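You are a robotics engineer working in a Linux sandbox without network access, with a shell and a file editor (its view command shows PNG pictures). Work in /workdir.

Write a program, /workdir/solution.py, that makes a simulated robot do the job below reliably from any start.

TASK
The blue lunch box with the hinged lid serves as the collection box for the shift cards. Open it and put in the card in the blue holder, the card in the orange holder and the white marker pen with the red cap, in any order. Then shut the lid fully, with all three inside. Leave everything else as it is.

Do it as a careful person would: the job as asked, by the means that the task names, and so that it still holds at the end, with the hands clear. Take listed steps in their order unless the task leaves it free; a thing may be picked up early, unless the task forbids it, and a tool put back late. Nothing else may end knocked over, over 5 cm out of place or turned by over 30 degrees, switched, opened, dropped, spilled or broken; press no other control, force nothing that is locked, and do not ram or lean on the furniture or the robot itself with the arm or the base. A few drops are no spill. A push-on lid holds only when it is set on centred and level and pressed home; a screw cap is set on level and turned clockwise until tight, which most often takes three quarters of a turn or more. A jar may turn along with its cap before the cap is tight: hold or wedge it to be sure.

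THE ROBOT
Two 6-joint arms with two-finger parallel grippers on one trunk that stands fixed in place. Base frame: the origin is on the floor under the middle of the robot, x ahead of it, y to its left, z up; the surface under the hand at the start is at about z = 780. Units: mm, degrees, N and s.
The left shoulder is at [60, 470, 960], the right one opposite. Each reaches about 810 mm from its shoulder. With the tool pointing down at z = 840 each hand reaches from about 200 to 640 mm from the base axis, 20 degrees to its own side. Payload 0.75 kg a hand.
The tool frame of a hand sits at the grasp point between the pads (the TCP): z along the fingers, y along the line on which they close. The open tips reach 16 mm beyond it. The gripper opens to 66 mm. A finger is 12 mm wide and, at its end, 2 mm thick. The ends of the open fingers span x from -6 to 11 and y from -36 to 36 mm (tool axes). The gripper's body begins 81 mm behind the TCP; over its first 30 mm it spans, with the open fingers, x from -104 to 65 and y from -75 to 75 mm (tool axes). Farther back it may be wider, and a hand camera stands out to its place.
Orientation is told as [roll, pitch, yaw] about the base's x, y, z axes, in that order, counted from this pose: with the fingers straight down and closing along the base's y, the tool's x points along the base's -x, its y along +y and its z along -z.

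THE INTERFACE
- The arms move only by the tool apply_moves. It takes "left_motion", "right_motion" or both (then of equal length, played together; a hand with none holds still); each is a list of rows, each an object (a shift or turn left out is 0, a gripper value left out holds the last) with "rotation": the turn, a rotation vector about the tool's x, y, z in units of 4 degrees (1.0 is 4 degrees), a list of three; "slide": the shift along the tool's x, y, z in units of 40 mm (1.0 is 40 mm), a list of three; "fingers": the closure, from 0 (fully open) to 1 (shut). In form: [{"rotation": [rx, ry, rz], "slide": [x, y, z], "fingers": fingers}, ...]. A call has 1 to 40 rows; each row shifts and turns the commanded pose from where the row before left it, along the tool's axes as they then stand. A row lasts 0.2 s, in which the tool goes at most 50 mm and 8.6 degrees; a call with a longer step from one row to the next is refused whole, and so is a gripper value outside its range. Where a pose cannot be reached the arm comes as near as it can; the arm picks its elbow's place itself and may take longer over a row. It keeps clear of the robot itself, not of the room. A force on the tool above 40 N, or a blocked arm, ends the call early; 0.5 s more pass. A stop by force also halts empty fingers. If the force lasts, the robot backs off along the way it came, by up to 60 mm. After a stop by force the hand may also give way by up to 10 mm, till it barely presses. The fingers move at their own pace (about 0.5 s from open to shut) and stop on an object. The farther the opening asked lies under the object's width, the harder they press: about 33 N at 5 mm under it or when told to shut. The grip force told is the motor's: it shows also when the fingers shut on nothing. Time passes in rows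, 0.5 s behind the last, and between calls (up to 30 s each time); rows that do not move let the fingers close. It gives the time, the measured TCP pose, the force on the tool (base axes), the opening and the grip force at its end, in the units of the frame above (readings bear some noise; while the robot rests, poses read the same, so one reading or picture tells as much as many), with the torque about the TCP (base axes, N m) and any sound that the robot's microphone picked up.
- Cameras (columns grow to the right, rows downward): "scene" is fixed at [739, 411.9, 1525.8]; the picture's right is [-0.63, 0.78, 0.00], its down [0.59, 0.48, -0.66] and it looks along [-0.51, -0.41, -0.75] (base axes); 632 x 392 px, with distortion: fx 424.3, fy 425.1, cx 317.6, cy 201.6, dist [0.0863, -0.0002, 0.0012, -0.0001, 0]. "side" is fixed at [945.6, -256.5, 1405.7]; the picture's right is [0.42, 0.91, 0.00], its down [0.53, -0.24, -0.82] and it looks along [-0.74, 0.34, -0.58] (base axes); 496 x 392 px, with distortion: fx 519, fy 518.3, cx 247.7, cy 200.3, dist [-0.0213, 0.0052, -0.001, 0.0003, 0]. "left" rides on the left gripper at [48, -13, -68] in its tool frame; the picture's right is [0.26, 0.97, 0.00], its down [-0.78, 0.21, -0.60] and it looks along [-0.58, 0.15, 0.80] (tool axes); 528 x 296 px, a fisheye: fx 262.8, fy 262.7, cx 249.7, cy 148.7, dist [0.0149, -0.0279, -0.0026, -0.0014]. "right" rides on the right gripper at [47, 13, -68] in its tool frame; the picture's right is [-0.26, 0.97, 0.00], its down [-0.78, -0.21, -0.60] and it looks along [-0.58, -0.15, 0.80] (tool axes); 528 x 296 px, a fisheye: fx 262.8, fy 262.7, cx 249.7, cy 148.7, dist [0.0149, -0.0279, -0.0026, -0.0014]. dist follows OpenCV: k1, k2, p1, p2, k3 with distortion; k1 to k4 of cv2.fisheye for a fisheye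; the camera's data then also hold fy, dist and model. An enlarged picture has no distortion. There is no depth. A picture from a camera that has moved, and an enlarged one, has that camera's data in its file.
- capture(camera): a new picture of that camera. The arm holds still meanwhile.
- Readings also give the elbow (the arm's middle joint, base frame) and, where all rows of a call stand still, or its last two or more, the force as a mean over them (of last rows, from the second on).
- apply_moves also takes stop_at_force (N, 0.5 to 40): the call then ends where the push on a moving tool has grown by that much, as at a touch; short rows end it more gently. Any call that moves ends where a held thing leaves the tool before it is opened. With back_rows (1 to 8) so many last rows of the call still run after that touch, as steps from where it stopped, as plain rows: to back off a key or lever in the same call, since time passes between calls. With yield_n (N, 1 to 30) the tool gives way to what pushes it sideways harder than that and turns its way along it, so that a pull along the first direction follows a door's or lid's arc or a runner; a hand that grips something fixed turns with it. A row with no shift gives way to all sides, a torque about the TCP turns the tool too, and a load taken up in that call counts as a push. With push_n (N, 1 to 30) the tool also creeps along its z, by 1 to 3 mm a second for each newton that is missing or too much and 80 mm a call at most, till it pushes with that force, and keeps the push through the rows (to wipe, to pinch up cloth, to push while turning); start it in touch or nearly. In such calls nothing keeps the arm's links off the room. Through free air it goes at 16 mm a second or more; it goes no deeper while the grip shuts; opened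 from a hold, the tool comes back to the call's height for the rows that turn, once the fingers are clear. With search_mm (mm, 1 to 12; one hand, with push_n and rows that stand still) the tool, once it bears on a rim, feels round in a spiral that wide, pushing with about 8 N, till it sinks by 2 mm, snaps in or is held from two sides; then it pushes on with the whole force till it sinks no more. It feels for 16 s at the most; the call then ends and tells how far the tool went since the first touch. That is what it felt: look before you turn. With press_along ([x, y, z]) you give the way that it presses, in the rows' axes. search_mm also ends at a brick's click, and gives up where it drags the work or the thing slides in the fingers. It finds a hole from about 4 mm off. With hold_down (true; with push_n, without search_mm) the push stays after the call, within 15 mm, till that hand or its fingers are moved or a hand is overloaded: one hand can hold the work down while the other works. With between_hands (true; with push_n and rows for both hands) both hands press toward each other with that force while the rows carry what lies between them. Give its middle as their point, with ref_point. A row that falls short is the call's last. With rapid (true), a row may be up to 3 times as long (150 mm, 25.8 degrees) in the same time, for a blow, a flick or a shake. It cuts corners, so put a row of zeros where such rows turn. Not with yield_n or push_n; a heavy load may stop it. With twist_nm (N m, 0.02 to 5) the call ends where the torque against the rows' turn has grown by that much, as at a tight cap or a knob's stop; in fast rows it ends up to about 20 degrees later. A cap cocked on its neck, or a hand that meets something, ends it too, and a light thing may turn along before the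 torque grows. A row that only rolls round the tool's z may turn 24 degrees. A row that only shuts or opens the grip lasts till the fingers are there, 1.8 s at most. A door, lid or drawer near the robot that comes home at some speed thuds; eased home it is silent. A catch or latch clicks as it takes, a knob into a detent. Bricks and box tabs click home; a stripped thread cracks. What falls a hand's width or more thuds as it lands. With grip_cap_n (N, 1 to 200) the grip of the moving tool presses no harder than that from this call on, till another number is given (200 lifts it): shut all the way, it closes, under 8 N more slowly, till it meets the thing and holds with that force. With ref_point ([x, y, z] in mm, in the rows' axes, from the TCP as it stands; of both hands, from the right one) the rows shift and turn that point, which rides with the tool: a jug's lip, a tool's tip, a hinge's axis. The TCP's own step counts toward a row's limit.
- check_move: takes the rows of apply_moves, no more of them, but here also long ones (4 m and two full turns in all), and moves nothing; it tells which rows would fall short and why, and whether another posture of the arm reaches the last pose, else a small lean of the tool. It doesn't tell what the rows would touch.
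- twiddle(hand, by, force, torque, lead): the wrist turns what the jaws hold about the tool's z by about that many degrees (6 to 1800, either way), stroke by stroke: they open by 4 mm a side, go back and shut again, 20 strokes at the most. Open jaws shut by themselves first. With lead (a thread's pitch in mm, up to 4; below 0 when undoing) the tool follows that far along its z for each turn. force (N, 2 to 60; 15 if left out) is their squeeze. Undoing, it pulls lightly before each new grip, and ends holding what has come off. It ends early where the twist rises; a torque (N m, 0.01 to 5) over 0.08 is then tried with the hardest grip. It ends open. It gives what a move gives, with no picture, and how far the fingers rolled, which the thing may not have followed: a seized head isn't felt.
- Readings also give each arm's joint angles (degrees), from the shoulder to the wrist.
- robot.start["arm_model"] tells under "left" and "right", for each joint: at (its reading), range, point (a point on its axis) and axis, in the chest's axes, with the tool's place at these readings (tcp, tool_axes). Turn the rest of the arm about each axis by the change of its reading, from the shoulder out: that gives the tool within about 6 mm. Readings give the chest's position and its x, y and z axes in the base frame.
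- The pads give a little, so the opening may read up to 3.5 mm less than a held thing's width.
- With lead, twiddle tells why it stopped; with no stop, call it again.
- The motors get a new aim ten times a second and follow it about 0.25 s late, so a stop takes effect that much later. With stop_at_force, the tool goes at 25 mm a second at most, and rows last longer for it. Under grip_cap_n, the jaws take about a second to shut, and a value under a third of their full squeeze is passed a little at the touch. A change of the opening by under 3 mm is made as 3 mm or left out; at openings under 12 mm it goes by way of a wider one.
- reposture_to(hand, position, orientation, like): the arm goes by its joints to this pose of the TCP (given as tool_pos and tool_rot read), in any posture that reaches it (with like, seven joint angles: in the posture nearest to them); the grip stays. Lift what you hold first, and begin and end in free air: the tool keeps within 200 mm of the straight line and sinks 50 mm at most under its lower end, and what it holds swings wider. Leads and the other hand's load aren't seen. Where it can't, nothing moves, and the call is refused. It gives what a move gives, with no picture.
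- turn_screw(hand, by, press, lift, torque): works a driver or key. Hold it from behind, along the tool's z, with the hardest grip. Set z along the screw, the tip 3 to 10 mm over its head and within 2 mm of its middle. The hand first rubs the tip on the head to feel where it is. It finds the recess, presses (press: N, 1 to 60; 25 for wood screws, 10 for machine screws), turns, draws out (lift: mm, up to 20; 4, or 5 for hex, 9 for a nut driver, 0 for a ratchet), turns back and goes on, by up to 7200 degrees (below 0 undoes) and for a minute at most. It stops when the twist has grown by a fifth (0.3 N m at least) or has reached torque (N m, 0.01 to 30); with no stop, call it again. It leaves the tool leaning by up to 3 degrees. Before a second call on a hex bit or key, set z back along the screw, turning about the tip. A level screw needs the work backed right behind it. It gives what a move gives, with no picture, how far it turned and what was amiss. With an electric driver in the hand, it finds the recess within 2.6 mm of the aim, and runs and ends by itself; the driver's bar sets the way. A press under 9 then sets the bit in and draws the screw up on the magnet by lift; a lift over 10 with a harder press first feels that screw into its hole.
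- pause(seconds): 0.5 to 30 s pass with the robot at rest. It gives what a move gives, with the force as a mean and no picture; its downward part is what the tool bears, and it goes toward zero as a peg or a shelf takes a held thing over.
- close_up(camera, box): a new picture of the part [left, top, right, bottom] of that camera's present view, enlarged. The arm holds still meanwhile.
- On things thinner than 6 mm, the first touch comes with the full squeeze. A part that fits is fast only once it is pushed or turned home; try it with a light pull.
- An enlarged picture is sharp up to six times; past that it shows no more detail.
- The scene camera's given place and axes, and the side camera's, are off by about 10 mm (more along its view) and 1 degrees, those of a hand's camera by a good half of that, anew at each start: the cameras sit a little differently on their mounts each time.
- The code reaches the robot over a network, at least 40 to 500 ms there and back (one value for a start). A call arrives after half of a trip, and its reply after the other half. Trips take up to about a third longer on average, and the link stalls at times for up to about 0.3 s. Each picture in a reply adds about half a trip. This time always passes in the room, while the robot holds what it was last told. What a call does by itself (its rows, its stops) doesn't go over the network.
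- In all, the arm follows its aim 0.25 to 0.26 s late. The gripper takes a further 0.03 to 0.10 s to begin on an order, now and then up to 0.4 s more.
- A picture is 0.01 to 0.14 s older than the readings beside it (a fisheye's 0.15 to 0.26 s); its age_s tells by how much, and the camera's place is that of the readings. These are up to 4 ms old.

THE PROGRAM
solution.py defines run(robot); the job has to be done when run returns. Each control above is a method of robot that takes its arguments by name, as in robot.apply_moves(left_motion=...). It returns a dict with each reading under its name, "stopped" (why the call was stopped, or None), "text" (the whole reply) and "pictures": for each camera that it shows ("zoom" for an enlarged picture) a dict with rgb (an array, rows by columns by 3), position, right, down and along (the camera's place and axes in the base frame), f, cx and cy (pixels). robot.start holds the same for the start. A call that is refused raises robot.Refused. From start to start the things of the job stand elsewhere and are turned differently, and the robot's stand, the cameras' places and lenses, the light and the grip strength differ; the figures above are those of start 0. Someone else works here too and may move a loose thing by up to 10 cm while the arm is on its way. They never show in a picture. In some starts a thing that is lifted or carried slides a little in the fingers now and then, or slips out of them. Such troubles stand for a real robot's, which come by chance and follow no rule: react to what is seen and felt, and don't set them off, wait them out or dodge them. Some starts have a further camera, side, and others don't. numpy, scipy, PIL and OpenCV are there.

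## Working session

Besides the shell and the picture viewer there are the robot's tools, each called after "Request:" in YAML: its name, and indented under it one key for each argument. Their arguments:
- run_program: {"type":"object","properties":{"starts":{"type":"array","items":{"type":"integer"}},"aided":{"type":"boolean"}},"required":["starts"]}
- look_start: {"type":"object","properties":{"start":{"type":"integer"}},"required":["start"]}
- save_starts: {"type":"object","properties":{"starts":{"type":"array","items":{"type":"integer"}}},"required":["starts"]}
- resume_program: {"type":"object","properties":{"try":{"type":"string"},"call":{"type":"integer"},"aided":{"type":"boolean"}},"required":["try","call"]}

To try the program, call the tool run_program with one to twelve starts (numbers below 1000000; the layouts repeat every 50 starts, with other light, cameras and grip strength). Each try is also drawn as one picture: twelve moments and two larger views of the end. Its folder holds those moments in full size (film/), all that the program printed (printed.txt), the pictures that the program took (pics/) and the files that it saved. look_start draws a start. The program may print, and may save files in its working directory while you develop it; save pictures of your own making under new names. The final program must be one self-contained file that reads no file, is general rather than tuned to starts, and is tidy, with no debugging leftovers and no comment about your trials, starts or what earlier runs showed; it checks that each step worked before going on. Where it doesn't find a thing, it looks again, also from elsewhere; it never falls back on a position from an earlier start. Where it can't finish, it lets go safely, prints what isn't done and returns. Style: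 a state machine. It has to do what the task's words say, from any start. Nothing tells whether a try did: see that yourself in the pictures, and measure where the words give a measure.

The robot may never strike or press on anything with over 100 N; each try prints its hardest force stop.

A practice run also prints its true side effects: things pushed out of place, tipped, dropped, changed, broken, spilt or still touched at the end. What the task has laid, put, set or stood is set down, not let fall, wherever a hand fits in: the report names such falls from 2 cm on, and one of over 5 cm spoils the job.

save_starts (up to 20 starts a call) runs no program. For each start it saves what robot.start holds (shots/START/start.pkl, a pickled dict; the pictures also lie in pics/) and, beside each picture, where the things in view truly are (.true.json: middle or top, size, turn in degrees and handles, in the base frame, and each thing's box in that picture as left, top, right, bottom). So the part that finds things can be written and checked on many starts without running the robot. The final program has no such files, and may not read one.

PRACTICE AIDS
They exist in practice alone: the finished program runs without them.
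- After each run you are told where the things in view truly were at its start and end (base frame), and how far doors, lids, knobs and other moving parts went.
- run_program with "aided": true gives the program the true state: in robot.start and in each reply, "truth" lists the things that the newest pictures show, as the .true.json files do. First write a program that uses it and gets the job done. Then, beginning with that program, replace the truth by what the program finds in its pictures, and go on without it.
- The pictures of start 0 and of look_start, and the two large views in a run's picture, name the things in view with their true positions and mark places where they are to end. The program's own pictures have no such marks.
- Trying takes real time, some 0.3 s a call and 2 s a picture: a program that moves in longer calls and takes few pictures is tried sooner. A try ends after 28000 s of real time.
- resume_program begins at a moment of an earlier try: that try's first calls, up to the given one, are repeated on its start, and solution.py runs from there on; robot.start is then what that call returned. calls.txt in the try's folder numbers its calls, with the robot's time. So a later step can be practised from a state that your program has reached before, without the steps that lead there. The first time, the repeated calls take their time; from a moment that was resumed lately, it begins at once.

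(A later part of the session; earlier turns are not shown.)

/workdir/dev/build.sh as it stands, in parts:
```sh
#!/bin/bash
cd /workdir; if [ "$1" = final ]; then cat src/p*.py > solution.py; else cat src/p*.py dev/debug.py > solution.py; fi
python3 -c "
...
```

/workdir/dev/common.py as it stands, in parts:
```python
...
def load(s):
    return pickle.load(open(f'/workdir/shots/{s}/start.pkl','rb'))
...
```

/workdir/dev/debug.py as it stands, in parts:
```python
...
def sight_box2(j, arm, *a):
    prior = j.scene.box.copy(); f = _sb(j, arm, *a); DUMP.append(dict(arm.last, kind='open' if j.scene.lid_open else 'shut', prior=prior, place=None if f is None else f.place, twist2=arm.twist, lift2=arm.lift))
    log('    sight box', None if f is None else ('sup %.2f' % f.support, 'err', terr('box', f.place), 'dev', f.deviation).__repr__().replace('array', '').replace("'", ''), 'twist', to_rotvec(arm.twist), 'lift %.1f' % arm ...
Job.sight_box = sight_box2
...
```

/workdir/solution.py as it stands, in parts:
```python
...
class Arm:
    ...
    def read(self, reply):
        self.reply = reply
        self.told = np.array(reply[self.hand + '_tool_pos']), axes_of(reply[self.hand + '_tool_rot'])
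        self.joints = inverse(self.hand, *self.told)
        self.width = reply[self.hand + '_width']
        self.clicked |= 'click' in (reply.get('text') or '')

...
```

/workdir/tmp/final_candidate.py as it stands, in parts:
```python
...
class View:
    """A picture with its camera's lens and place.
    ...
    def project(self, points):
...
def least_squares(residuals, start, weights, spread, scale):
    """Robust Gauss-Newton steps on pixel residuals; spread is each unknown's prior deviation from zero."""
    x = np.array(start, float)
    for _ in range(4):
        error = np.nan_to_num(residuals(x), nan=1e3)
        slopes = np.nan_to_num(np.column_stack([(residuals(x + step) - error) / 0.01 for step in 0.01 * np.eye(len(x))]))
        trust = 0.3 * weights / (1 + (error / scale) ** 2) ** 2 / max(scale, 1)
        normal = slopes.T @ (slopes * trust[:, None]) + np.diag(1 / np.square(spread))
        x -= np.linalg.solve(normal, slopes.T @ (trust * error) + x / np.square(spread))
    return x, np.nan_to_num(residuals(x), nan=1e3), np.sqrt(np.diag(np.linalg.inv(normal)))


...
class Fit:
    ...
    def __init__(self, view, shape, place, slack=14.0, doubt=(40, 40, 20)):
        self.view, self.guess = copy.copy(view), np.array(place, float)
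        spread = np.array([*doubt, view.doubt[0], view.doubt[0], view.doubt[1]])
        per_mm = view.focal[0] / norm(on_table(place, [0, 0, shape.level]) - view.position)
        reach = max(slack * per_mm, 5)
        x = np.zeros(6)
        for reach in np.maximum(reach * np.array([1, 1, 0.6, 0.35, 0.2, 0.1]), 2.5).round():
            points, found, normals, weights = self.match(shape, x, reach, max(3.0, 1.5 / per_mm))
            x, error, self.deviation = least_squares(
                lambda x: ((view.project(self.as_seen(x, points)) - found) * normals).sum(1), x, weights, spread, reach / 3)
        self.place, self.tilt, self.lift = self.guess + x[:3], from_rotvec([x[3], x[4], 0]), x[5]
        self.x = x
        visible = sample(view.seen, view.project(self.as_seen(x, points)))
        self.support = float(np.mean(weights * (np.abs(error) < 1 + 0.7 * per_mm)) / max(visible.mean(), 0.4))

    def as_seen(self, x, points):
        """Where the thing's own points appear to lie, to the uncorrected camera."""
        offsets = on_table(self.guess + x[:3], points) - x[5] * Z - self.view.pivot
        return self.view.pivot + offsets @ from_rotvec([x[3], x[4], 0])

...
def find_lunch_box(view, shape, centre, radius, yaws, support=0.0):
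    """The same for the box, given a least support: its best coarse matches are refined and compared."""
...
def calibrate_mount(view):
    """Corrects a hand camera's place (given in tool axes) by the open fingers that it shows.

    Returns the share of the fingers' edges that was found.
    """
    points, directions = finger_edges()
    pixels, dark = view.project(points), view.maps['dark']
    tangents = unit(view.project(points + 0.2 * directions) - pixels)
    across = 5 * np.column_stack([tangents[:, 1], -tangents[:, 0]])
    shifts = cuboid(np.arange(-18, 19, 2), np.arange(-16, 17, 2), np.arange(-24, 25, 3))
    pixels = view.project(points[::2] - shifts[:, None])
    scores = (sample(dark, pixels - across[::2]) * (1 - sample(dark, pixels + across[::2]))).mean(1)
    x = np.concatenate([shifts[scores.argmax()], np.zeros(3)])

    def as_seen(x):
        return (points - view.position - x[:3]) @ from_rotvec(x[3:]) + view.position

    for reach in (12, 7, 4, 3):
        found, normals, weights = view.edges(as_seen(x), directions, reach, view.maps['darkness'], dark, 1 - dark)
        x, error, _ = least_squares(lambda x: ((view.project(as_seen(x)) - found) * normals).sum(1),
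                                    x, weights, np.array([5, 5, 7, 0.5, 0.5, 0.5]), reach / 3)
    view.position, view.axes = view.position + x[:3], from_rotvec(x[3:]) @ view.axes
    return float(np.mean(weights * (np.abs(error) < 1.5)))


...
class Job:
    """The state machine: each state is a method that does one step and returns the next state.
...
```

```bash
cd /workdir && python3 - <<'E'
import ast,collections
src=open('solution.py').read(); t=ast.parse(src)
uses=collections.Counter()
for n in ast.walk(t):
    if isinstance(n,ast.Name) and isinstance(n.ctx,ast.Load): uses[n.id]+=1
    if isinstance(n,ast.Attribute) and isinstance(n.ctx,ast.Load): uses[n.attr]+=1
defs=set()
for n in ast.walk(t):
    if isinstance(n,(ast.FunctionDef,ast.ClassDef)): defs.add(n.name)
    if isinstance(n,ast.Name) and isinstance(n.ctx,ast.Store): defs.add(n.id)
    if isinstance(n,ast.Attribute) and isinstance(n.ctx,ast.Store): defs.add(n.attr)
    if isinstance(n,ast.alias): defs.add(n.asname or n.name)
    if isinstance(n,ast.arg): defs.add(n.arg)
print([d for d in sorted(defs) if not uses[d]])
print(max(len(l) for l in src.split('\n')))
E
sed -n 730,1050p solution.py
```

```text
['_', '__init__', 'deviation']
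135
# ---------------------------------------------------------------- planning

EASY, FEASIBLE = 0.8, 3.0
CARRY_HEIGHT, CROSSING_HEIGHT = 44.0, BOX_RIM + 11

# The press is how far into the bench level fingertips are told to go as they shut.
# A grip is (tilt about the closing axis, shift along the thing, roll about its length).
# A rake takes the thing off the rim: (start inside the rim, depth below it, length).
Handling = namedtuple('Handling', 'opening press grips rake')
CARD = Handling(OPEN_WIDTH, 2.5, cuboid(np.arange(-30, 31, 10), (-22, 0, 22), (0,)), (20, 15, 20))
PEN = Handling(35.0, -2.0, cuboid(np.arange(-45, 46, 15), (0,), np.arange(-30, 31, 10)), (-35, -7, 40))
HANDLING = {'blue card': CARD, 'orange card': CARD, 'pen': PEN}

# How to take a thing from its place to a spot, which is either in the box or on the bench.
Fetch = namedtuple('Fetch', 'cost name hand place grip spot into_box')
# A run of tool poses, planned for the thing `name` at `place`; the second one is the last in free air.
Stroke = namedtuple('Stroke', 'cost name hand place width positions axes')
Lookout = namedtuple('Lookout', 'cost hand position axes')


def cheapest(plans):
    return min(plans, key=lambda plan: plan.cost)


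def argmin(costs):
    return np.unravel_index(costs.argmin(), costs.shape)


def flips(place):
    return place + np.array([[0, 0, 0], [0, 0, 180]])


def grip_poses(name, places, grips, level=0.0):
    """Tool poses, by place and grip, with the lowest fingertip corner at a level over the bench."""
    places, grips = np.reshape(places, (-1, 1, 3)), np.reshape(grips, (-1, 3))
    heading = turn(2, places[..., 2])
    axes = heading @ (turn(0, grips[:, 2]) @ turn(1, grips[:, 0]) @ DOWN)
    tips = cuboid((-5.1, 5.1), np.array([-0.5, 0.5]) * SIZE[name][1], (0,))
    rise = -(tips @ axes[..., 2, :, None]).min((-1, -2)) + np.reshape(level, (-1, 1))
    middle = places * [1, 1, 0] + TABLE * Z + heading[..., 0] * grips[:, 1:2]
    return middle + rise[..., None] * Z - axes @ TIP, axes


def grip_pose(name, place, level, grip):
    position, axes = grip_poses(name, place, grip, level)
    return position[0, 0], axes[0, 0]


def item_points(name, places, level=0.0):
    length, width, height = SIZE[name]
    corners = cuboid(np.linspace(-length / 2, length / 2, 5), (-width / 2, width / 2), (0, height))
    places = np.reshape(places, (-1, 1, 3))
    return corners @ turn(2, -places[:, 0, 2]) + places * [1, 1, 0] + (TABLE + np.reshape(level, (-1, 1, 1))) * Z


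def bench_costs(hand, name, places, grips, blocks):
    """The cost, by place and grip, of taking a thing from the bench or of setting it down there."""
    position, axes = grip_poses(name, places, grips)
    fingers = finger_points(HANDLING[name].opening)
    costs = np.max([pose_cost(hand, position + height * Z, axes, blocks, fingers) for height in (0, 30, 60)], axis=0)
    return costs + np.square(grips / [70, 70, 45]).sum(1)


def landing_costs(name, places, grips, view):
    """The cost, by place and grip, of what lies where the open fingers come down; the lower one needs the bench."""
    position, axes = grip_poses(name, places, grips)
    spots = cuboid((-5, 4, 13), np.outer((1, -1), HANDLING[name].opening / 2 + np.array([1, 6, 11])).ravel(), (16,))
    points = (position[..., None, :] + spots @ np.swapaxes(axes, -1, -2)) * [1, 1, 0] + (TABLE + 4) * Z
    lower = spots[:, 1] * axes[..., 2, 1:2] < -1
    return (1.5 * (view.shows('white', points) + view.shows('red', points)) + 8 * lower * view.shows('not table', points)).mean(-1)


def box_costs(scene, hand, name, grips):
    """Places in the open box, the level of what lies there, and the cost by place and grip."""
    inner = cuboid((-10, 0, 8, 16, 24), (-45, -22, 0, 22, 45), np.arange(0, 360, 15))
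    places = np.column_stack([on_table(scene.box, inner * [1, 1, 0])[:, :2], inner[:, 2] + scene.box[2]])
    walls = wall_block(scene.box)
    fit = walls.cost(item_points(name, places, BOX_FLOOR))
    inner, places, fit = inner[fit < 1], places[fit < 1], fit[fit < 1]
    levels = np.full(len(places), BOX_FLOOR)
    for other, place in scene.stowed.items():
        levels += SIZE[other][2] * (norm(inner[:, :2] - place[:2]) < 78)
    position, axes = grip_poses(name, places, grips, levels)
    blocks = scene.fixtures(hand) + [walls, lid_block(scene.box, LID_OPEN)]
    fingers = finger_points(min(HANDLING[name].opening, SIZE[name][1] + 14))
    costs = np.max([pose_cost(hand, position + height * Z, axes, blocks, fingers) for height in (0, 60)], axis=0)
    return places, levels, costs + (fit + 0.01 * (levels - BOX_FLOOR))[:, None]


def free_spots(scene, loading, name):
    """Places on the bench for a thing that are clear of all else, now and while the box is loaded."""
    spots = cuboid(np.arange(240, 660, 30), np.arange(-240, 360, 30), np.arange(0, 360, 30))
    obstacles = cKDTree(np.vstack([scene.obstacles([name]), footprint('box', loading.box)]))
    gaps, _ = obstacles.query(item_points(name, spots)[:, ::2], distance_upper_bound=30)
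    return spots[gaps.min(1) > 28]


def pick_costs(scene, hand, name, view):
    """The cost of taking a loose thing, by flip and grip; a close view also favours its hand's present turn."""
    places, grips = flips(scene.loose[name]), HANDLING[name].grips
    _, axes = grip_poses(name, places, grips)
    costs = bench_costs(hand, name, places, grips, scene.blocks(hand))
    for direction in scene.failed_grips[name]:
        costs += 0.5 * (norm(axes[..., 2] - direction) < 0.2)
    if view is not None:
        change = norm(to_rotvec((axes @ view.tool_axes.T).reshape(-1, 3, 3))).reshape(costs.shape)
        costs += landing_costs(name, places, grips, view) + np.minimum(change / 50, 0.5)
    return costs


def swing_cost(first, second):
    """The cost of a long way between two sets of joint angles."""
    return np.maximum(np.abs(first - second).sum(-1) - 120, 0) / 450


def plan_fetch(loading, name, hands=HANDS, view=None):
    """The best way to take a loose thing straight into the open box."""
    plans, grips, places = [Fetch(HOPELESS, name, *[None] * 5)], HANDLING[name].grips, flips(loading.loose[name])
    for hand in hands:
        picks = pick_costs(loading, hand, name, view)
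        usable = np.argsort(picks.min(0))[:25]
        if picks.min() < HOPELESS:
            spots, levels, costs = box_costs(loading, hand, name, grips[usable])
            first, second = (inverse(hand, *grip_poses(name, where, grips[usable])) for where in (places, spots))
            costs = picks[:, None, usable] + costs + swing_cost(first[:, None], second)
            flip, spot, grip = argmin(costs)
            plans.append(Fetch(costs.min(), name, hand, places[flip], grips[usable[grip]], spots[spot], True))
    return cheapest(plans)


def onward_costs(loading, name, places):
    """The cost of taking a thing from each of these places into the open box."""
    grips = HANDLING[name].grips
    grips = grips[~grips[:, 1:].any(1)]
    both = np.vstack([places, places + [0, 0, 180]])
    costs = [bench_costs(hand, name, both, grips, loading.blocks(hand)) + box_costs(loading, hand, name, grips)[2].min(0)
             for hand in HANDS]
    return np.min(costs, axis=(0, 2)).reshape(2, -1).min(0)


def plan_relay(scene, loading, name, hands=HANDS, view=None):
    """The best way to move a loose thing to a spot from which it can go into the box."""
    plans, grips, places = [Fetch(HOPELESS, name, *[None] * 5)], HANDLING[name].grips, flips(scene.loose[name])
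    spots = free_spots(scene, loading, name)
    if len(spots):
        onward = onward_costs(loading, name, spots) + norm(spots[:, :2] - places[0, :2]) / 2000 + 0.5 * scene.fall_cost(spots)
        best = np.argsort(onward)[:400]
        spots, onward = spots[best], onward[best]
        for hand in hands:
            picks = pick_costs(scene, hand, name, view)
            usable = np.argsort(picks.min(0))[:12]
            first, second = (inverse(hand, *grip_poses(name, where, grips[usable])) for where in (places, spots))
            costs = bench_costs(hand, name, spots, grips[usable], scene.blocks(hand)) + onward[:, None]
            costs = picks[:, None, usable] + costs + swing_cost(first[:, None], second)
            flip, spot, grip = argmin(costs)
            plans.append(Fetch(costs.min(), name, hand, places[flip], grips[usable[grip]], spots[spot], False))
    return cheapest(plans)


def plan_transport(scene, arm, positions, axes, costs):
    """A level way over bare bench to one of these poses: its cost, the number of that pose, and the way's poses."""
    start = arm.position * [1, 1, 0] + positions * Z
    asides = np.vstack([np.zeros(3)] + [turn(2, np.arange(0, 360, 45)) @ X * length for length in (60, 130, 210)])
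    start, via, end = np.broadcast_arrays(start[:, None], (start + positions)[:, None] / 2 + asides, positions[:, None])
    tracks = np.concatenate([np.linspace(start, via, 9, axis=2), np.linspace(via, end, 9, axis=2)[:, :, 1:]], axis=2)
    spins = to_rotvec(axes @ arm.axes.T)[:, 2:]
    spins = np.hstack([spins, spins - np.copysign(360, spins)])
    turns = turn(2, spins[..., None] * np.linspace(-1, 0, 17)) @ axes[:, None, None]
    poses = tracks[:, :, None], turns[:, None]
    margins = np.minimum(3 + 3 * np.minimum(np.arange(17), np.arange(17)[::-1]), 12)
    steps = pose_cost(arm.hand, *poses, scene.blocks(arm.hand), arm.points(), margins) + scene.fall_cost(poses[0])
    jumps = np.abs(np.diff(inverse(arm.hand, *poses), axis=3)).max((3, 4))
    lengths = norm(np.diff(tracks, axis=2)).sum(-1)[..., None] + np.abs(spins)[:, None]
    totals = 0.5 * steps.max(-1) + steps.mean(-1) + penalty(jumps, 20, 40) + lengths / 700 + np.reshape(costs, (-1, 1, 1))
    goal, aside, spin = argmin(totals)
    return totals.min(), goal, tracks[goal, aside], turns[goal, spin]


def plan_crossings(scene, arm, name, grip):
    """The best ways over the rim: their costs, the gates beside the box where they start, their places and levels."""
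    places, levels, costs = box_costs(scene, arm.hand, name, grip[None])
    costs = costs[:, 0] + swing_cost(arm.joints, inverse(arm.hand, *grip_poses(name, places, grip))[:, 0])
    best = np.argsort(costs)[:80]
    places, levels, costs = places[best], levels[best], costs[best]
    ways, reach = turn(2, scene.box[2] + np.arange(-90, 91, 45)) @ X, np.arange(20, 300, 10)
    corners = item_points(name, places)[:, None, None] + reach[:, None, None] * ways[:, None, None]
    lengths = reach[within(scene.box, HALF['box'] + 14, corners).any(-1).sum(-1)]
    positions, axes = grip_poses(name, places, grip, CROSSING_HEIGHT)
    gates = positions + lengths[..., None] * ways
    blocks = scene.fixtures(arm.hand) + [lid_block(scene.box, LID_OPEN)]
    steps = pose_cost(arm.hand, np.linspace(gates, positions, 4), axes, blocks, arm.points())
    costs = costs[:, None] + steps.max(0) + scene.fall_cost(gates) + lengths / 120 + norm(gates - arm.position) / 700
    order = np.argsort(costs, axis=0)[:4]
    row, way = order.ravel(), np.tile(np.arange(len(ways)), len(order))
    return costs[row, way], gates[row, way], axes[row, 0], places[row], levels[row]


# Where a finger can bear on the lid, in tool axes: a point at the tip, the way back from it, and the normal.
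FLANKS = [((9.3, 0, 16), (0.198, 0, -1), (1, 0, 0.198)), ((-0.9, 0, 16), (-0.331, 0, -1), (-1, 0, 0.331))]
PADS = [((4.2, 33 * side, 16), (0, 0.083 * side, -1), (0, -side, -0.083)) for side in (1, -1)]
PAD_EDGES = [((flank[0][0], *pad[0][1:]), (flank[1][0], *pad[1][1:]), 0.77 * unit(np.array(flank[2])) + 0.64 * np.array(pad[2]))
             for flank in FLANKS for pad in PADS]
SKEWS = np.arange(-60, 61, 10)


def lip_poses(box, face, angles, slopes, skews, alongs, overlaps, gaps):
    """Tool poses that lay a face of a finger under the lip of the turning lid; the arguments broadcast.

    The face rises by its slope away from the hinge and lies a gap from the lip's axis. The finger
    leans along the lip by its skew, and its tip lies an overlap below the lip.
    """
    def frame(normal, back):
        return np.stack(np.broadcast_arrays(normal, back, np.cross(normal, back)), -1)

    tip, back, normal = np.array(face, float)
    up, inward = turn(1, -slopes) @ X, turn(1, -slopes) @ Z
    skews, alongs, overlaps, gaps = (np.asarray(values)[..., None] for values in (np.radians(skews), alongs, overlaps, gaps))
    rise = np.cos(skews) * up + np.sin(skews) * Y
    axes = frame(inward, rise) @ frame(unit(normal), unit(back)).T
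    lip = HINGE + turn(1, -angles) @ (LIP - HINGE) + alongs * Y
    return on_table(box, lip - gaps * inward - overlaps * rise / np.cos(skews) - axes @ tip), turn(2, box[2]) @ axes


def blend(starts, ends, shares):
    """Slopes and skews along strokes."""
    return [starts[:, [column]] + (ends - starts)[:, [column]] * shares for column in (0, 1)]


class Opening:
    """The shut fingers lift the lid by its lip, on a sloping flank, until it falls open.

    A start is (slope, skew, place along the lip); an end is (slope, skew, the lid's last angle).
    """
    faces, width, first_steps = FLANKS, 0.0, 6
    starts = cuboid((70,), SKEWS, (-18, 0, 18))
    ends = cuboid((35, 50, 70, 95), SKEWS, (88,))

    @staticmethod
    def poses(box, face, starts, ends):
        angles = np.array([0, 0, 0, 0, 5, 12, 20, 30, 40, 50, 60, 70, 80, 88, 88.0])
        overlaps = np.array([-25, 12] + [20] * 12 + [-10])
        gaps = LIP_RADIUS + np.array([25, 20, 8] + [-5] * 11 + [15])
        slopes, skews = blend(starts, ends, ramp(angles, 15, 75))
        return angles, *lip_poses(box, face, angles, slopes, skews, starts[:, 2:], overlaps, gaps)

    @staticmethod
    def preference(starts, ends):
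        return (starts[:, 1] / 100) ** 2 + np.abs(starts[:, 2]) / 200 + norm((ends - starts)[:, :2]) / 250

    @staticmethod
    def idle_parts(face):
        return PALM


class Hooking(Opening):
    """The same with the edge of one open finger, which reaches round to a lip that faces away."""
    faces, width = PAD_EDGES, OPEN_WIDTH
    starts = cuboid((72,), np.arange(-60, 61, 5), (-20, 0, 20))

    @staticmethod
    def preference(starts, ends):
        return 0.2 + Opening.preference(starts, ends)

    @staticmethod
    def idle_parts(face):
        fingers = finger_points(OPEN_WIDTH)
        return np.vstack([PALM, fingers[fingers[:, 1] * face[0][1] < 0]])


class Shutting(Opening):
    """The open fingers stand astride the lid's edge: the rear one tips it over, the front one lets it down."""
    faces, width, first_steps = PADS, OPEN_WIDTH, 3
    starts = cuboid((45, 55, 70, 85, 100, 115), SKEWS[1:-1], (-66, -33, 0, 33, 66))
    ends = np.array([(slope, skew, last) for slope, last in ((55, 6), (70, 15), (85, 28), (100, 42)) for skew in SKEWS[1:-1]])

    @staticmethod
    def poses(box, face, starts, ends):
        pushing = np.tile([105, 105, 105, 96, 87, 78, 70.0], (len(starts), 1))
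        angles = np.hstack([pushing, np.linspace(50, ends[:, 2], 5, axis=1), ends[:, 2:]])
        slopes, skews = blend(starts, ends, ramp(angles, 80, 45))
        edge = turn(1, slopes - angles) @ ([66.5, 0, 63.5] - LIP)
        overlaps, gaps = 26 - edge[..., 0], OPEN_WIDTH + 4 - np.maximum(edge[..., 2], LIP_RADIUS)
        overlaps[:, :2] -= [66, 11]
        gaps[:, :2] -= 4 + np.minimum(slopes[:, :2] / 3, 23)
        overlaps[:, 7:], gaps[:, 7:] = [24, 22, 19, 16, 14, -22], LIP_RADIUS + np.array([0, 0, 0, 0, 0, 16])
        return angles, *lip_poses(box, face, angles, slopes, skews, starts[:, 2:], overlaps, gaps)

    @staticmethod
    def preference(starts, ends):
        steep = (np.maximum(75 - starts[:, 0], 0) / 45) ** 2
        return steep + (starts[:, 1] / 90) ** 2 + np.abs(starts[:, 2]) / 400 + norm((ends - starts)[:, :2]) / 250 + ends[:, 2] / 50


def stroke_costs(scene, box, hand, kind, face, starts, ends, steps):
    """The cost and the poses of some strokes at the lid, over their first steps."""
    angles, positions, axes = kind.poses(box, face, starts, ends)
    angles, positions, axes = np.broadcast_to(angles, positions.shape[:2])[:, :steps], positions[:, :steps], axes[:, :steps]
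    costs = pose_cost(hand, positions, axes, scene.fixtures(hand), finger_points(kind.width))
    idle = positions[..., None, :] + kind.idle_parts(face) @ np.swapaxes(axes, -1, -2)
    by_shut_lid = on_table(box, (in_place(box, idle) - HINGE) @ turn(1, -angles) + HINGE)
    costs += body_block(box).cost(idle) + lid_block(box, 0, (15, 3)).cost(by_shut_lid)
    return costs.max(-1) + kind.preference(starts, ends), positions, axes


def plan_lid(scene, box, kinds):
    """The best stroke of these kinds at the lid: the best starts are tried with every end."""
    plans = [Stroke(HOPELESS, 'box', None, box, None, None, None)]
    for hand, kind in itertools.product(HANDS, kinds):
        for face in kind.faces:
            costs = stroke_costs(scene, box, hand, kind, face, kind.starts, kind.starts * [1, 1, 0], kind.first_steps)[0]
            if costs.min() < cheapest(plans).cost:
                best = kind.starts[np.argsort(costs)[:8]]
                starts, ends = np.repeat(best, len(kind.ends), axis=0), np.tile(kind.ends, (len(best), 1))
                costs, positions, axes = stroke_costs(scene, box, hand, kind, face, starts, ends, None)
                best = costs.argmin()
                plans.append(Stroke(costs[best], 'box', hand, box, kind.width, positions[best], axes[best]))
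    return cheapest(plans)


DRAG_DEPTH, DRAG_LOSS = 7.0, 11.0
```

```bash
cd /workdir && sed -n 1050,1348p solution.py
```

```text
def plan_fingertips(scene, name, spots, shifts, depth, costs):
    """The best stroke that presses the shut fingertips on a spot of a thing and draws it along by a shift.

    Spots, shifts and their costs broadcast.
    """
    place, fingers = (scene.box, NO_POINTS) if name == 'box' else (scene.loose[name], finger_points(0))
    shifts = shifts * (1 + DRAG_LOSS / np.maximum(norm(shifts), 1))[..., None]
    heights, shares = np.array([45, 14, -depth, -depth, 45]), np.array([0, 0, 0, 1, 1])
    tracks = on_table(place, spots)[..., None, :] + np.outer(heights, Z) + shares[:, None] * shifts[..., None, :]
    slopes = [(18, 18), (32, 32), (32, 10), (40, 40), (40, 15)]
    turns = [(0, 0, 0)] + [(heading, *slope) for heading in range(0, 360, 30) for slope in slopes]
    heading, first, last, spin = np.array([(*option, spin) for option in turns for spin in range(0, 360, 45)]).T[..., None]
    axes = turn(2, heading) @ turn(1, first + shares * (last - first)) @ turn(2, spin) @ DOWN
    positions = tracks.reshape(-1, 1, 5, 3) - (axes @ TIP - 5 * np.abs(axes[..., 2, :1]) * Z)
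    plans = []
    for hand in HANDS:
        totals = pose_cost(hand, positions, axes, scene.blocks(hand), fingers).max(-1)
        totals += ((first / 70) ** 2 + (first - last) / 100).T + np.reshape(costs, (-1, 1))
        track, lean = argmin(totals)
        plans.append(Stroke(totals[track, lean], name, hand, place, 0.0, positions[track, lean], axes[lean]))
    return cheapest(plans)


def clear_shifts(name, place, obstacles, lengths):
    """Those shifts of a thing that meet none of the obstacles."""
    shifts = np.vstack([turn(2, np.arange(0, 360, 22.5)) @ X * length for length in lengths])
    near = obstacles[within(place, HALF[name] + max(lengths) + 10, obstacles) & ~within(place, HALF[name] + 6, obstacles)]
    hits = within(place, HALF[name] + 6, near - np.linspace(0.25 * shifts, shifts, 4)[:, :, None])
    return shifts[~hits.any((0, 2))]


def plan_card_drag(scene, loading, name):
    """The best way to slide a card to where it can be gripped, or else nearer to an arm."""
    shifts = clear_shifts(name, scene.loose[name], scene.obstacles([name]), (35, 70, 105, 140))
    if not len(shifts):
        return Stroke(HOPELESS, name, None, None, None, None, None)
    places = scene.loose[name] + shifts
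    both = np.vstack([places, places + [0, 0, 180]])
    picks = np.min([bench_costs(hand, name, both, CARD.grips, scene.blocks(hand)) for hand in HANDS], axis=(0, 2))
    reach = np.min([norm((places - shoulder(hand))[:, :2]) for hand in HANDS], axis=0)
    nearer = 4 + np.maximum(reach - 520, 0) / 60
    costs = np.min([onward_costs(loading, name, places), picks.reshape(2, -1).min(0) + 1, nearer], axis=0) + norm(shifts) / 400
    best = np.argsort(costs)[:12]
    spots = SIZE[name][2] * Z + 11 * unit(shifts[best]) @ turn(2, scene.loose[name][2])
    return plan_fingertips(scene, name, spots, shifts[best], DRAG_DEPTH, costs[best])


def plan_berth(scene):
    """Where the box should stand to be loaded: where it is, unless the work is much easier nearby."""
    def lid_cost(box):
        opening = plan_lid(scene, box, (Opening, Hooking)).cost
        return opening if opening >= HOPELESS else opening + plan_lid(scene, box, (Shutting,)).cost

    best, berth = lid_cost(scene.box), scene.box
    for shift in clear_shifts('box', scene.box, scene.covered, (28, 50, 75, 100, 125)):
        box = scene.box + shift
        crowded = sum(within(box, HALF['box'] + 35, footprint(*loose)).any() for loose in scene.loose.items())
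        effort = 1.5 + norm(shift) / 150 + 0.3 * crowded
        if effort < best and (cost := effort + lid_cost(box)) < best:
            best, berth = cost, box
    return berth


def plan_retreat(scene, point):
    """A place nearby for the box, with more room between its wall and a point."""
    boxes = scene.box + np.vstack([np.zeros(3), clear_shifts('box', scene.box, scene.obstacles(['box']), (22, 35, 50))])
    gaps = np.array([(np.abs(in_place(box, point)[:2]) - HALF['box']).max() for box in boxes])
    return boxes[np.argmax(gaps - 0.4 * norm(boxes - scene.box))]


def plan_look(scene, arm, points, position, turns, heights, share):
    """A pose over a work position from which the hand camera shows a share of these points.

    `turns` are the tool axes to choose from, the first of them being preferred.
    """
    offsets = cuboid(np.arange(-120, 121, 20), np.arange(-120, 121, 20), heights)
    positions, turns = (position + offsets)[:, None], np.reshape(turns, (-1, 3, 3))
    camera = arm.unobstructed()
    seen = sample(camera.seen, camera.project((points - positions[..., None, :]) @ turns))
    if scene.lid_open:
        seen *= ~lid_block(scene.box, LID_OPEN).hides((positions + turns @ camera.position)[..., None, :], points)
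    costs = 8 * np.maximum(share - seen.mean(-1), 0) ** 2 + norm(offsets)[:, None] / 300 + norm(to_rotvec(turns @ turns[0].T)) / 80
    costs += pose_cost(arm.hand, positions, turns, scene.blocks(arm.hand), arm.points(), margin=6)
    row, column = argmin(costs)
    return Lookout(costs[row, column], arm.hand, positions[row, 0], turns[column])


def plan_route(scene, arm, position, axes):
    """Joint angles at the corners of a clear and low route from the arm's present pose to another."""
    hand = arm.hand
    ends, turns = np.array([arm.position, position]), np.array([arm.axes, axes])
    asides = np.vstack([np.zeros(3)] + [turn(2, np.arange(0, 360, 45)) @ X * length for length in (70, 150)])
    vias = np.repeat(ends[None, None] + asides[:, None, None], 8, axis=1)
    levels = np.concatenate([[0], ends[:, 2].max() + np.array([0, 25, 55, 90, 130, 175, 225])])
    vias[..., 2] = np.maximum(vias[..., 2], levels[:, None])
    vias = vias.reshape(-1, 2, 3)
    first, last = inverse(hand, ends, turns)
    corners = np.stack(np.broadcast_arrays(first, *np.swapaxes(inverse(hand, vias, turns), 0, 1), last), 1)
    joints = np.concatenate([np.linspace(corners[:, leg], corners[:, leg + 1], count, axis=1)
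                             for leg, count in enumerate((6, 20, 6))], 1)
    positions, turns = forward(hand, joints)[:2]
    blocks = (scene.blocks(hand) if scene.box is not None else scene.fixtures(hand))
    blocks.append(Block((0, 0, 0), (0, 1500), (-900, 900), (-50, CLUTTER - 12), (12, 0)))
    costs = pose_cost(hand, positions, turns, blocks, arm.points(), margin=12)
    if arm.load is not None:
        costs += scene.fall_cost(positions)
    lengths = norm(np.diff(positions, axis=1))
    height = positions[..., 2].max(1) / (1000 if arm.load is None else 150)
    return corners[np.argmin(costs.max(1) + 3 * costs.mean(1) + lengths.sum(1) / 2000 + height)]


# ---------------------------------------------------------------- moving an arm

class Setback(Exception):
    """A step didn't work out."""


def joint_play(hand, joints):
    """How far a joint's command must lead it: a part for the arm's weight, and one for friction."""
    _, axes, elbow, wrist = forward(hand, joints)
    outward = unit((wrist - shoulder(hand)) * [1, 1, 0])
    ahead, aside = axes[:, 2] @ outward, axes[:, 2] @ np.cross(Z, outward) * SIDE[hand]
    at_elbow = (wrist - elbow) @ outward / 300 + ahead / 4
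    at_shoulder = (elbow - shoulder(hand)) @ outward / 300 + at_elbow
    weight = np.array([0, -0.92 * at_shoulder, -0.28 * at_elbow, -0.6 * aside, -0.48 * ahead, 0])
    return weight, np.array([0.19, 0.37 + 0.52 * abs(at_shoulder), 0.57 * abs(at_elbow), 0.14, 0.26, 0.22])


def axes_of(reading):
    return Rotation.from_euler('xyz', reading, degrees=True).as_matrix() @ DOWN


class Arm:
    """One arm with its hand camera.

    The true tool is turned by `twist` (in tool axes) and stands `lift` higher than the motors tell;
    the camera measures both. `position` and `axes` are the true ones.
    """

    def __init__(self, robot, hand):
        self.robot, self.hand = robot, hand
        self.twist, self.lift = np.eye(3), 0.0
        self.bias = np.zeros((2, 6))
        self.command = None
        self.load = None
        self.mount = None
        self.clicked = False
        self.read(robot.start)
        self.calibrate(robot.start['pictures'][hand])

    def read(self, reply):
        self.reply = reply
        self.told = np.array(reply[self.hand + '_tool_pos']), axes_of(reply[self.hand + '_tool_rot'])
        self.joints = inverse(self.hand, *self.told)
        self.width = reply[self.hand + '_width']
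        self.clicked |= 'click' in (reply.get('text') or '')

    @property
    def position(self):
        return self.told[0] + self.lift * Z

    @property
    def axes(self):
        return self.told[1] @ self.twist

    def joints_for(self, positions, axes):
        return inverse(self.hand, positions - self.lift * Z, axes @ self.twist.T).clip(JOINT_LOW + 1, JOINT_HIGH - 0.5)

    def points(self):
        """Points of the fingers and of what they hold, in tool axes."""
        return np.vstack([finger_points(self.width), NO_POINTS if self.load is None else self.load])

    def synchronise(self):
        """Tells the arm its present pose outright, so that the relative rows have a known start."""
        self.command = self.joints + joint_play(self.hand, self.joints)[0]
        position, axes = forward(self.hand, self.command)[:2]
        self.read(self.robot.reposture_to(
            hand=self.hand, position=position.tolist(), like=list(self.reply[self.hand + '_joint angles']),
            orientation=Rotation.from_matrix(axes @ DOWN).as_euler('xyz', degrees=True).tolist()))

    def send(self, rows):
        self.read(self.robot.apply_moves(**{self.hand + '_motion': rows}))
        if self.reply['stopped']:
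            self.command = None
            raise Setback(f'the {self.hand} arm stopped: {self.reply["stopped"]}')

    def follow(self, path, touching=False):
        """Moves through a list of joint angles, one a row, allowing for sag and friction."""
        if self.command is None:
            self.synchronise()
        commands, before = [self.command], self.joints
        way = np.zeros(6)
        for joints in path:
            weight, friction = joint_play(self.hand, joints)
            moving = np.abs(joints - before) > 0.02
            way = np.where(moving, np.sign(joints - before), way)
            low, high = weight + np.outer((-1, 1), friction) + self.bias
            command = joints + np.where(moving, np.where(way > 0, high, low), np.clip(commands[-1] - before, low, high))
            change = np.abs(command - commands[-1])
            commands += list(steps_to(commands[-1], command, max(change.sum() / 8.4, change[:3].sum() / 3.4)))
            before = joints
        positions, axes = forward(self.hand, np.array(commands + commands[-1:]))[:2]
        rows = [{'rotation': (to_rotvec(axes[row].T @ axes[row + 1]) / 4).tolist(),
                 'slide': ((positions[row + 1] - positions[row]) @ axes[row] / 40).tolist()} for row in range(len(axes) - 1)]
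        for first in range(0, len(rows), 40):
            self.send(rows[first:first + 40])
        self.command = commands[-1]
        position, axes = forward(self.hand, path[-1])[:2]
        if norm(position - self.told[0]) > 20 + 8 * touching or norm(to_rotvec(axes.T @ self.told[1])) > 7 + 5 * touching:
            self.command = None
            raise Setback(f'the {self.hand} arm fell short')
        if not touching:
            self.bias = (self.bias + 0.5 * (path[-1] - self.joints) * [way < 0, way > 0]).clip(-0.6, 0.6)

    def route(self, corners):
        """Moves from corner to corner by the joints."""
        path = [self.joints]
        for corner in corners[1:]:
            goal = self.joints_for(*forward(self.hand, corner)[:2])
            change = np.abs(goal - path[-1])
            path += list(steps_to(path[-1], goal, max(change.sum() / 7.5, change[:3].sum() / 3))) + [goal]
        self.follow(path[1:])

    def line(self, positions, axes=None, step=10.0, touching=False):
        """Moves in straight lines through one pose or several, at most `step` mm a row (one value, or one a pose)."""
        positions = np.reshape(positions, (-1, 3))
        turns = np.broadcast_to(self.axes if axes is None else axes, (len(positions), 3, 3))
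        start, start_axes, path = self.position, self.axes, []
        for end, end_axes, length in zip(positions, turns, np.broadcast_to(step, len(positions))):
            change = to_rotvec(end_axes @ start_axes.T)
            shares = steps_to(0, 1, max(norm(end - start) / length, norm(change) / max(4, length / 4)))[:, None]
            path += list(self.joints_for(start + shares * (end - start), from_rotvec(shares * change) @ start_axes))
            start, start_axes = end, end_axes
        self.follow(path, touching)

    def settle(self, position, axes):
        """Goes to a pose in free air and trims what error is left."""
        for _ in range(3):
            self.line(position, axes)
            if norm(self.position - position) < 1.6:
                break

    def touch_down(self, position, axes, press):
        """Goes down until the fingers bear on something near this position, then leaves only a light push."""
        for depth in (5, 10, 14):
            self.line(position - depth * Z, axes, step=5, touching=True)
            error = self.position[2] - position[2]
            if error + depth > 3.2:
                break
        if error > 11:
            raise Setback('the fingers came down on something')
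        self.lift -= error
        self.line(position - press * Z, axes, touching=True)

    def grip(self, width):
        if abs(width - self.width) > 2:
            self.send([{'fingers': 1 - width / OPEN_WIDTH}])

    def calibrate(self, picture):
        """Measures the camera's place on the hand from a picture of the open fingers."""
        view = View(picture)
        view.move(self.told[1].T, self.told[0], -self.told[0])
        support = calibrate_mount(view)
        if self.mount is None or support > self.mount.support:
            self.mount, view.support = view, support

    def masked(self, view):
        """A view in tool axes, with the fingers and what they hold hidden."""
        view.position, view.axes, view.seen = self.mount.position, self.mount.axes, np.ones_like(view.seen)
        view.hide(finger_parts(self.width) + ([] if self.load is None else [self.load]))
        view.pivot = np.zeros(3)
        return view

    def unobstructed(self):
        """What the camera can see, in tool axes, less a border."""
        view = self.masked(copy.copy(self.mount))
        view.seen = cv2.erode(view.seen, np.ones((15, 15)), borderValue=0)
        return view

    def look(self):
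        self.read(self.robot.pause(seconds=0.5))
        picture = self.robot.capture(camera=self.hand)['pictures'][self.hand]
        if self.mount.support < 0.85 and self.width > OPEN_WIDTH - 1:
            self.calibrate(picture)
        view = self.masked(View(picture))
        view.move(self.axes, np.zeros(3), self.position)
        view.doubt, view.tool_axes = (2.5, 4.0), self.axes
        return view

    def correct(self, view, rotation, lift):
        """Takes over what a fit has shown about the hand's true pose, and corrects its view as well."""
        self.twist = self.told[1].T @ rotation @ self.axes
        self.lift += lift
        view.move(rotation, view.pivot, lift * Z)


# ---------------------------------------------------------------- the job
```

```bash
cd /workdir && python3 - <<'E'
import re
def sub(f,a,b):
    s=open(f).read(); assert s.count(a)==1,(f,a,s.count(a)); open(f,'w').write(s.replace(a,b))
sub('src/p2_vision.py',"    return x, np.nan_to_num(residuals(x), nan=1e3), np.sqrt(np.diag(np.linalg.inv(normal)))","    return x, np.nan_to_num(residuals(x), nan=1e3)")
sub('src/p3_shapes.py',"x, error, self.deviation = least_squares(","x, error = least_squares(")
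sub('src/p3_shapes.py',"""        x, error, _ = least_squares(lambda x: ((view.project(as_seen(x)) - found) * normals).sum(1),
                                    x, weights""","""        x, error = least_squares(lambda x: ((view.project(as_seen(x)) - found) * normals).sum(1),
                                 x, weights""")
sub('dev/debug.py',", 'dev', f.deviation","")
E
grep -n "least_squares" src/*.py; dev/build.sh final; diff tmp/final_candidate.py solution.py; python3 - <<'E'
import sys,glob,pickle,numpy as np
sys.path.insert(0,'/workdir')
import solution as S
f=sorted(glob.glob('/workdir/shots/*/start.pkl'))[0]; st=pickle.load(open(f,'rb'))
class R: start=st; Refused=RuntimeError
j=S.Job(R); print(f,[a.mount.support for a in j.arms.values()])
fit=S.find_lunch_box(S.View(st['pictures']['scene']),S.SHUT_BOX,S.BENCH,400,np.arange(0,180,15),0.55); print(fit.place,fit.support)
E
rm -rf __pycache__; md5sum solution.py
```

```text
src/p2_vision.py:167:def least_squares(residuals, start, weights, spread, scale):
src/p3_shapes.py:115:            x, error = least_squares(
src/p3_shapes.py:264:        x, error = least_squares(lambda x: ((view.project(as_seen(x)) - found) * normals).sum(1),
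1975 solution.py
302c302
<     return x, np.nan_to_num(residuals(x), nan=1e3), np.sqrt(np.diag(np.linalg.inv(normal)))
---
>     return x, np.nan_to_num(residuals(x), nan=1e3)
417c417
<             x, error, self.deviation = least_squares(
---
>             x, error = least_squares(
566,567c566,567
<         x, error, _ = least_squares(lambda x: ((view.project(as_seen(x)) - found) * normals).sum(1),
<                                     x, weights, np.array([5, 5, 7, 0.5, 0.5, 0.5]), reach / 3)
---
>         x, error = least_squares(lambda x: ((view.project(as_seen(x)) - found) * normals).sum(1),
>                                  x, weights, np.array([5, 5, 7, 0.5, 0.5, 0.5]), reach / 3)
/workdir/shots/0/start.pkl [1.0, 0.9700675010681152]
[ 5.25993362e+02  5.17092241e+01 -2.85900528e-01] 0.87601637840271
a67e428e2bd4a2cea386038187a0a031  solution.py
```

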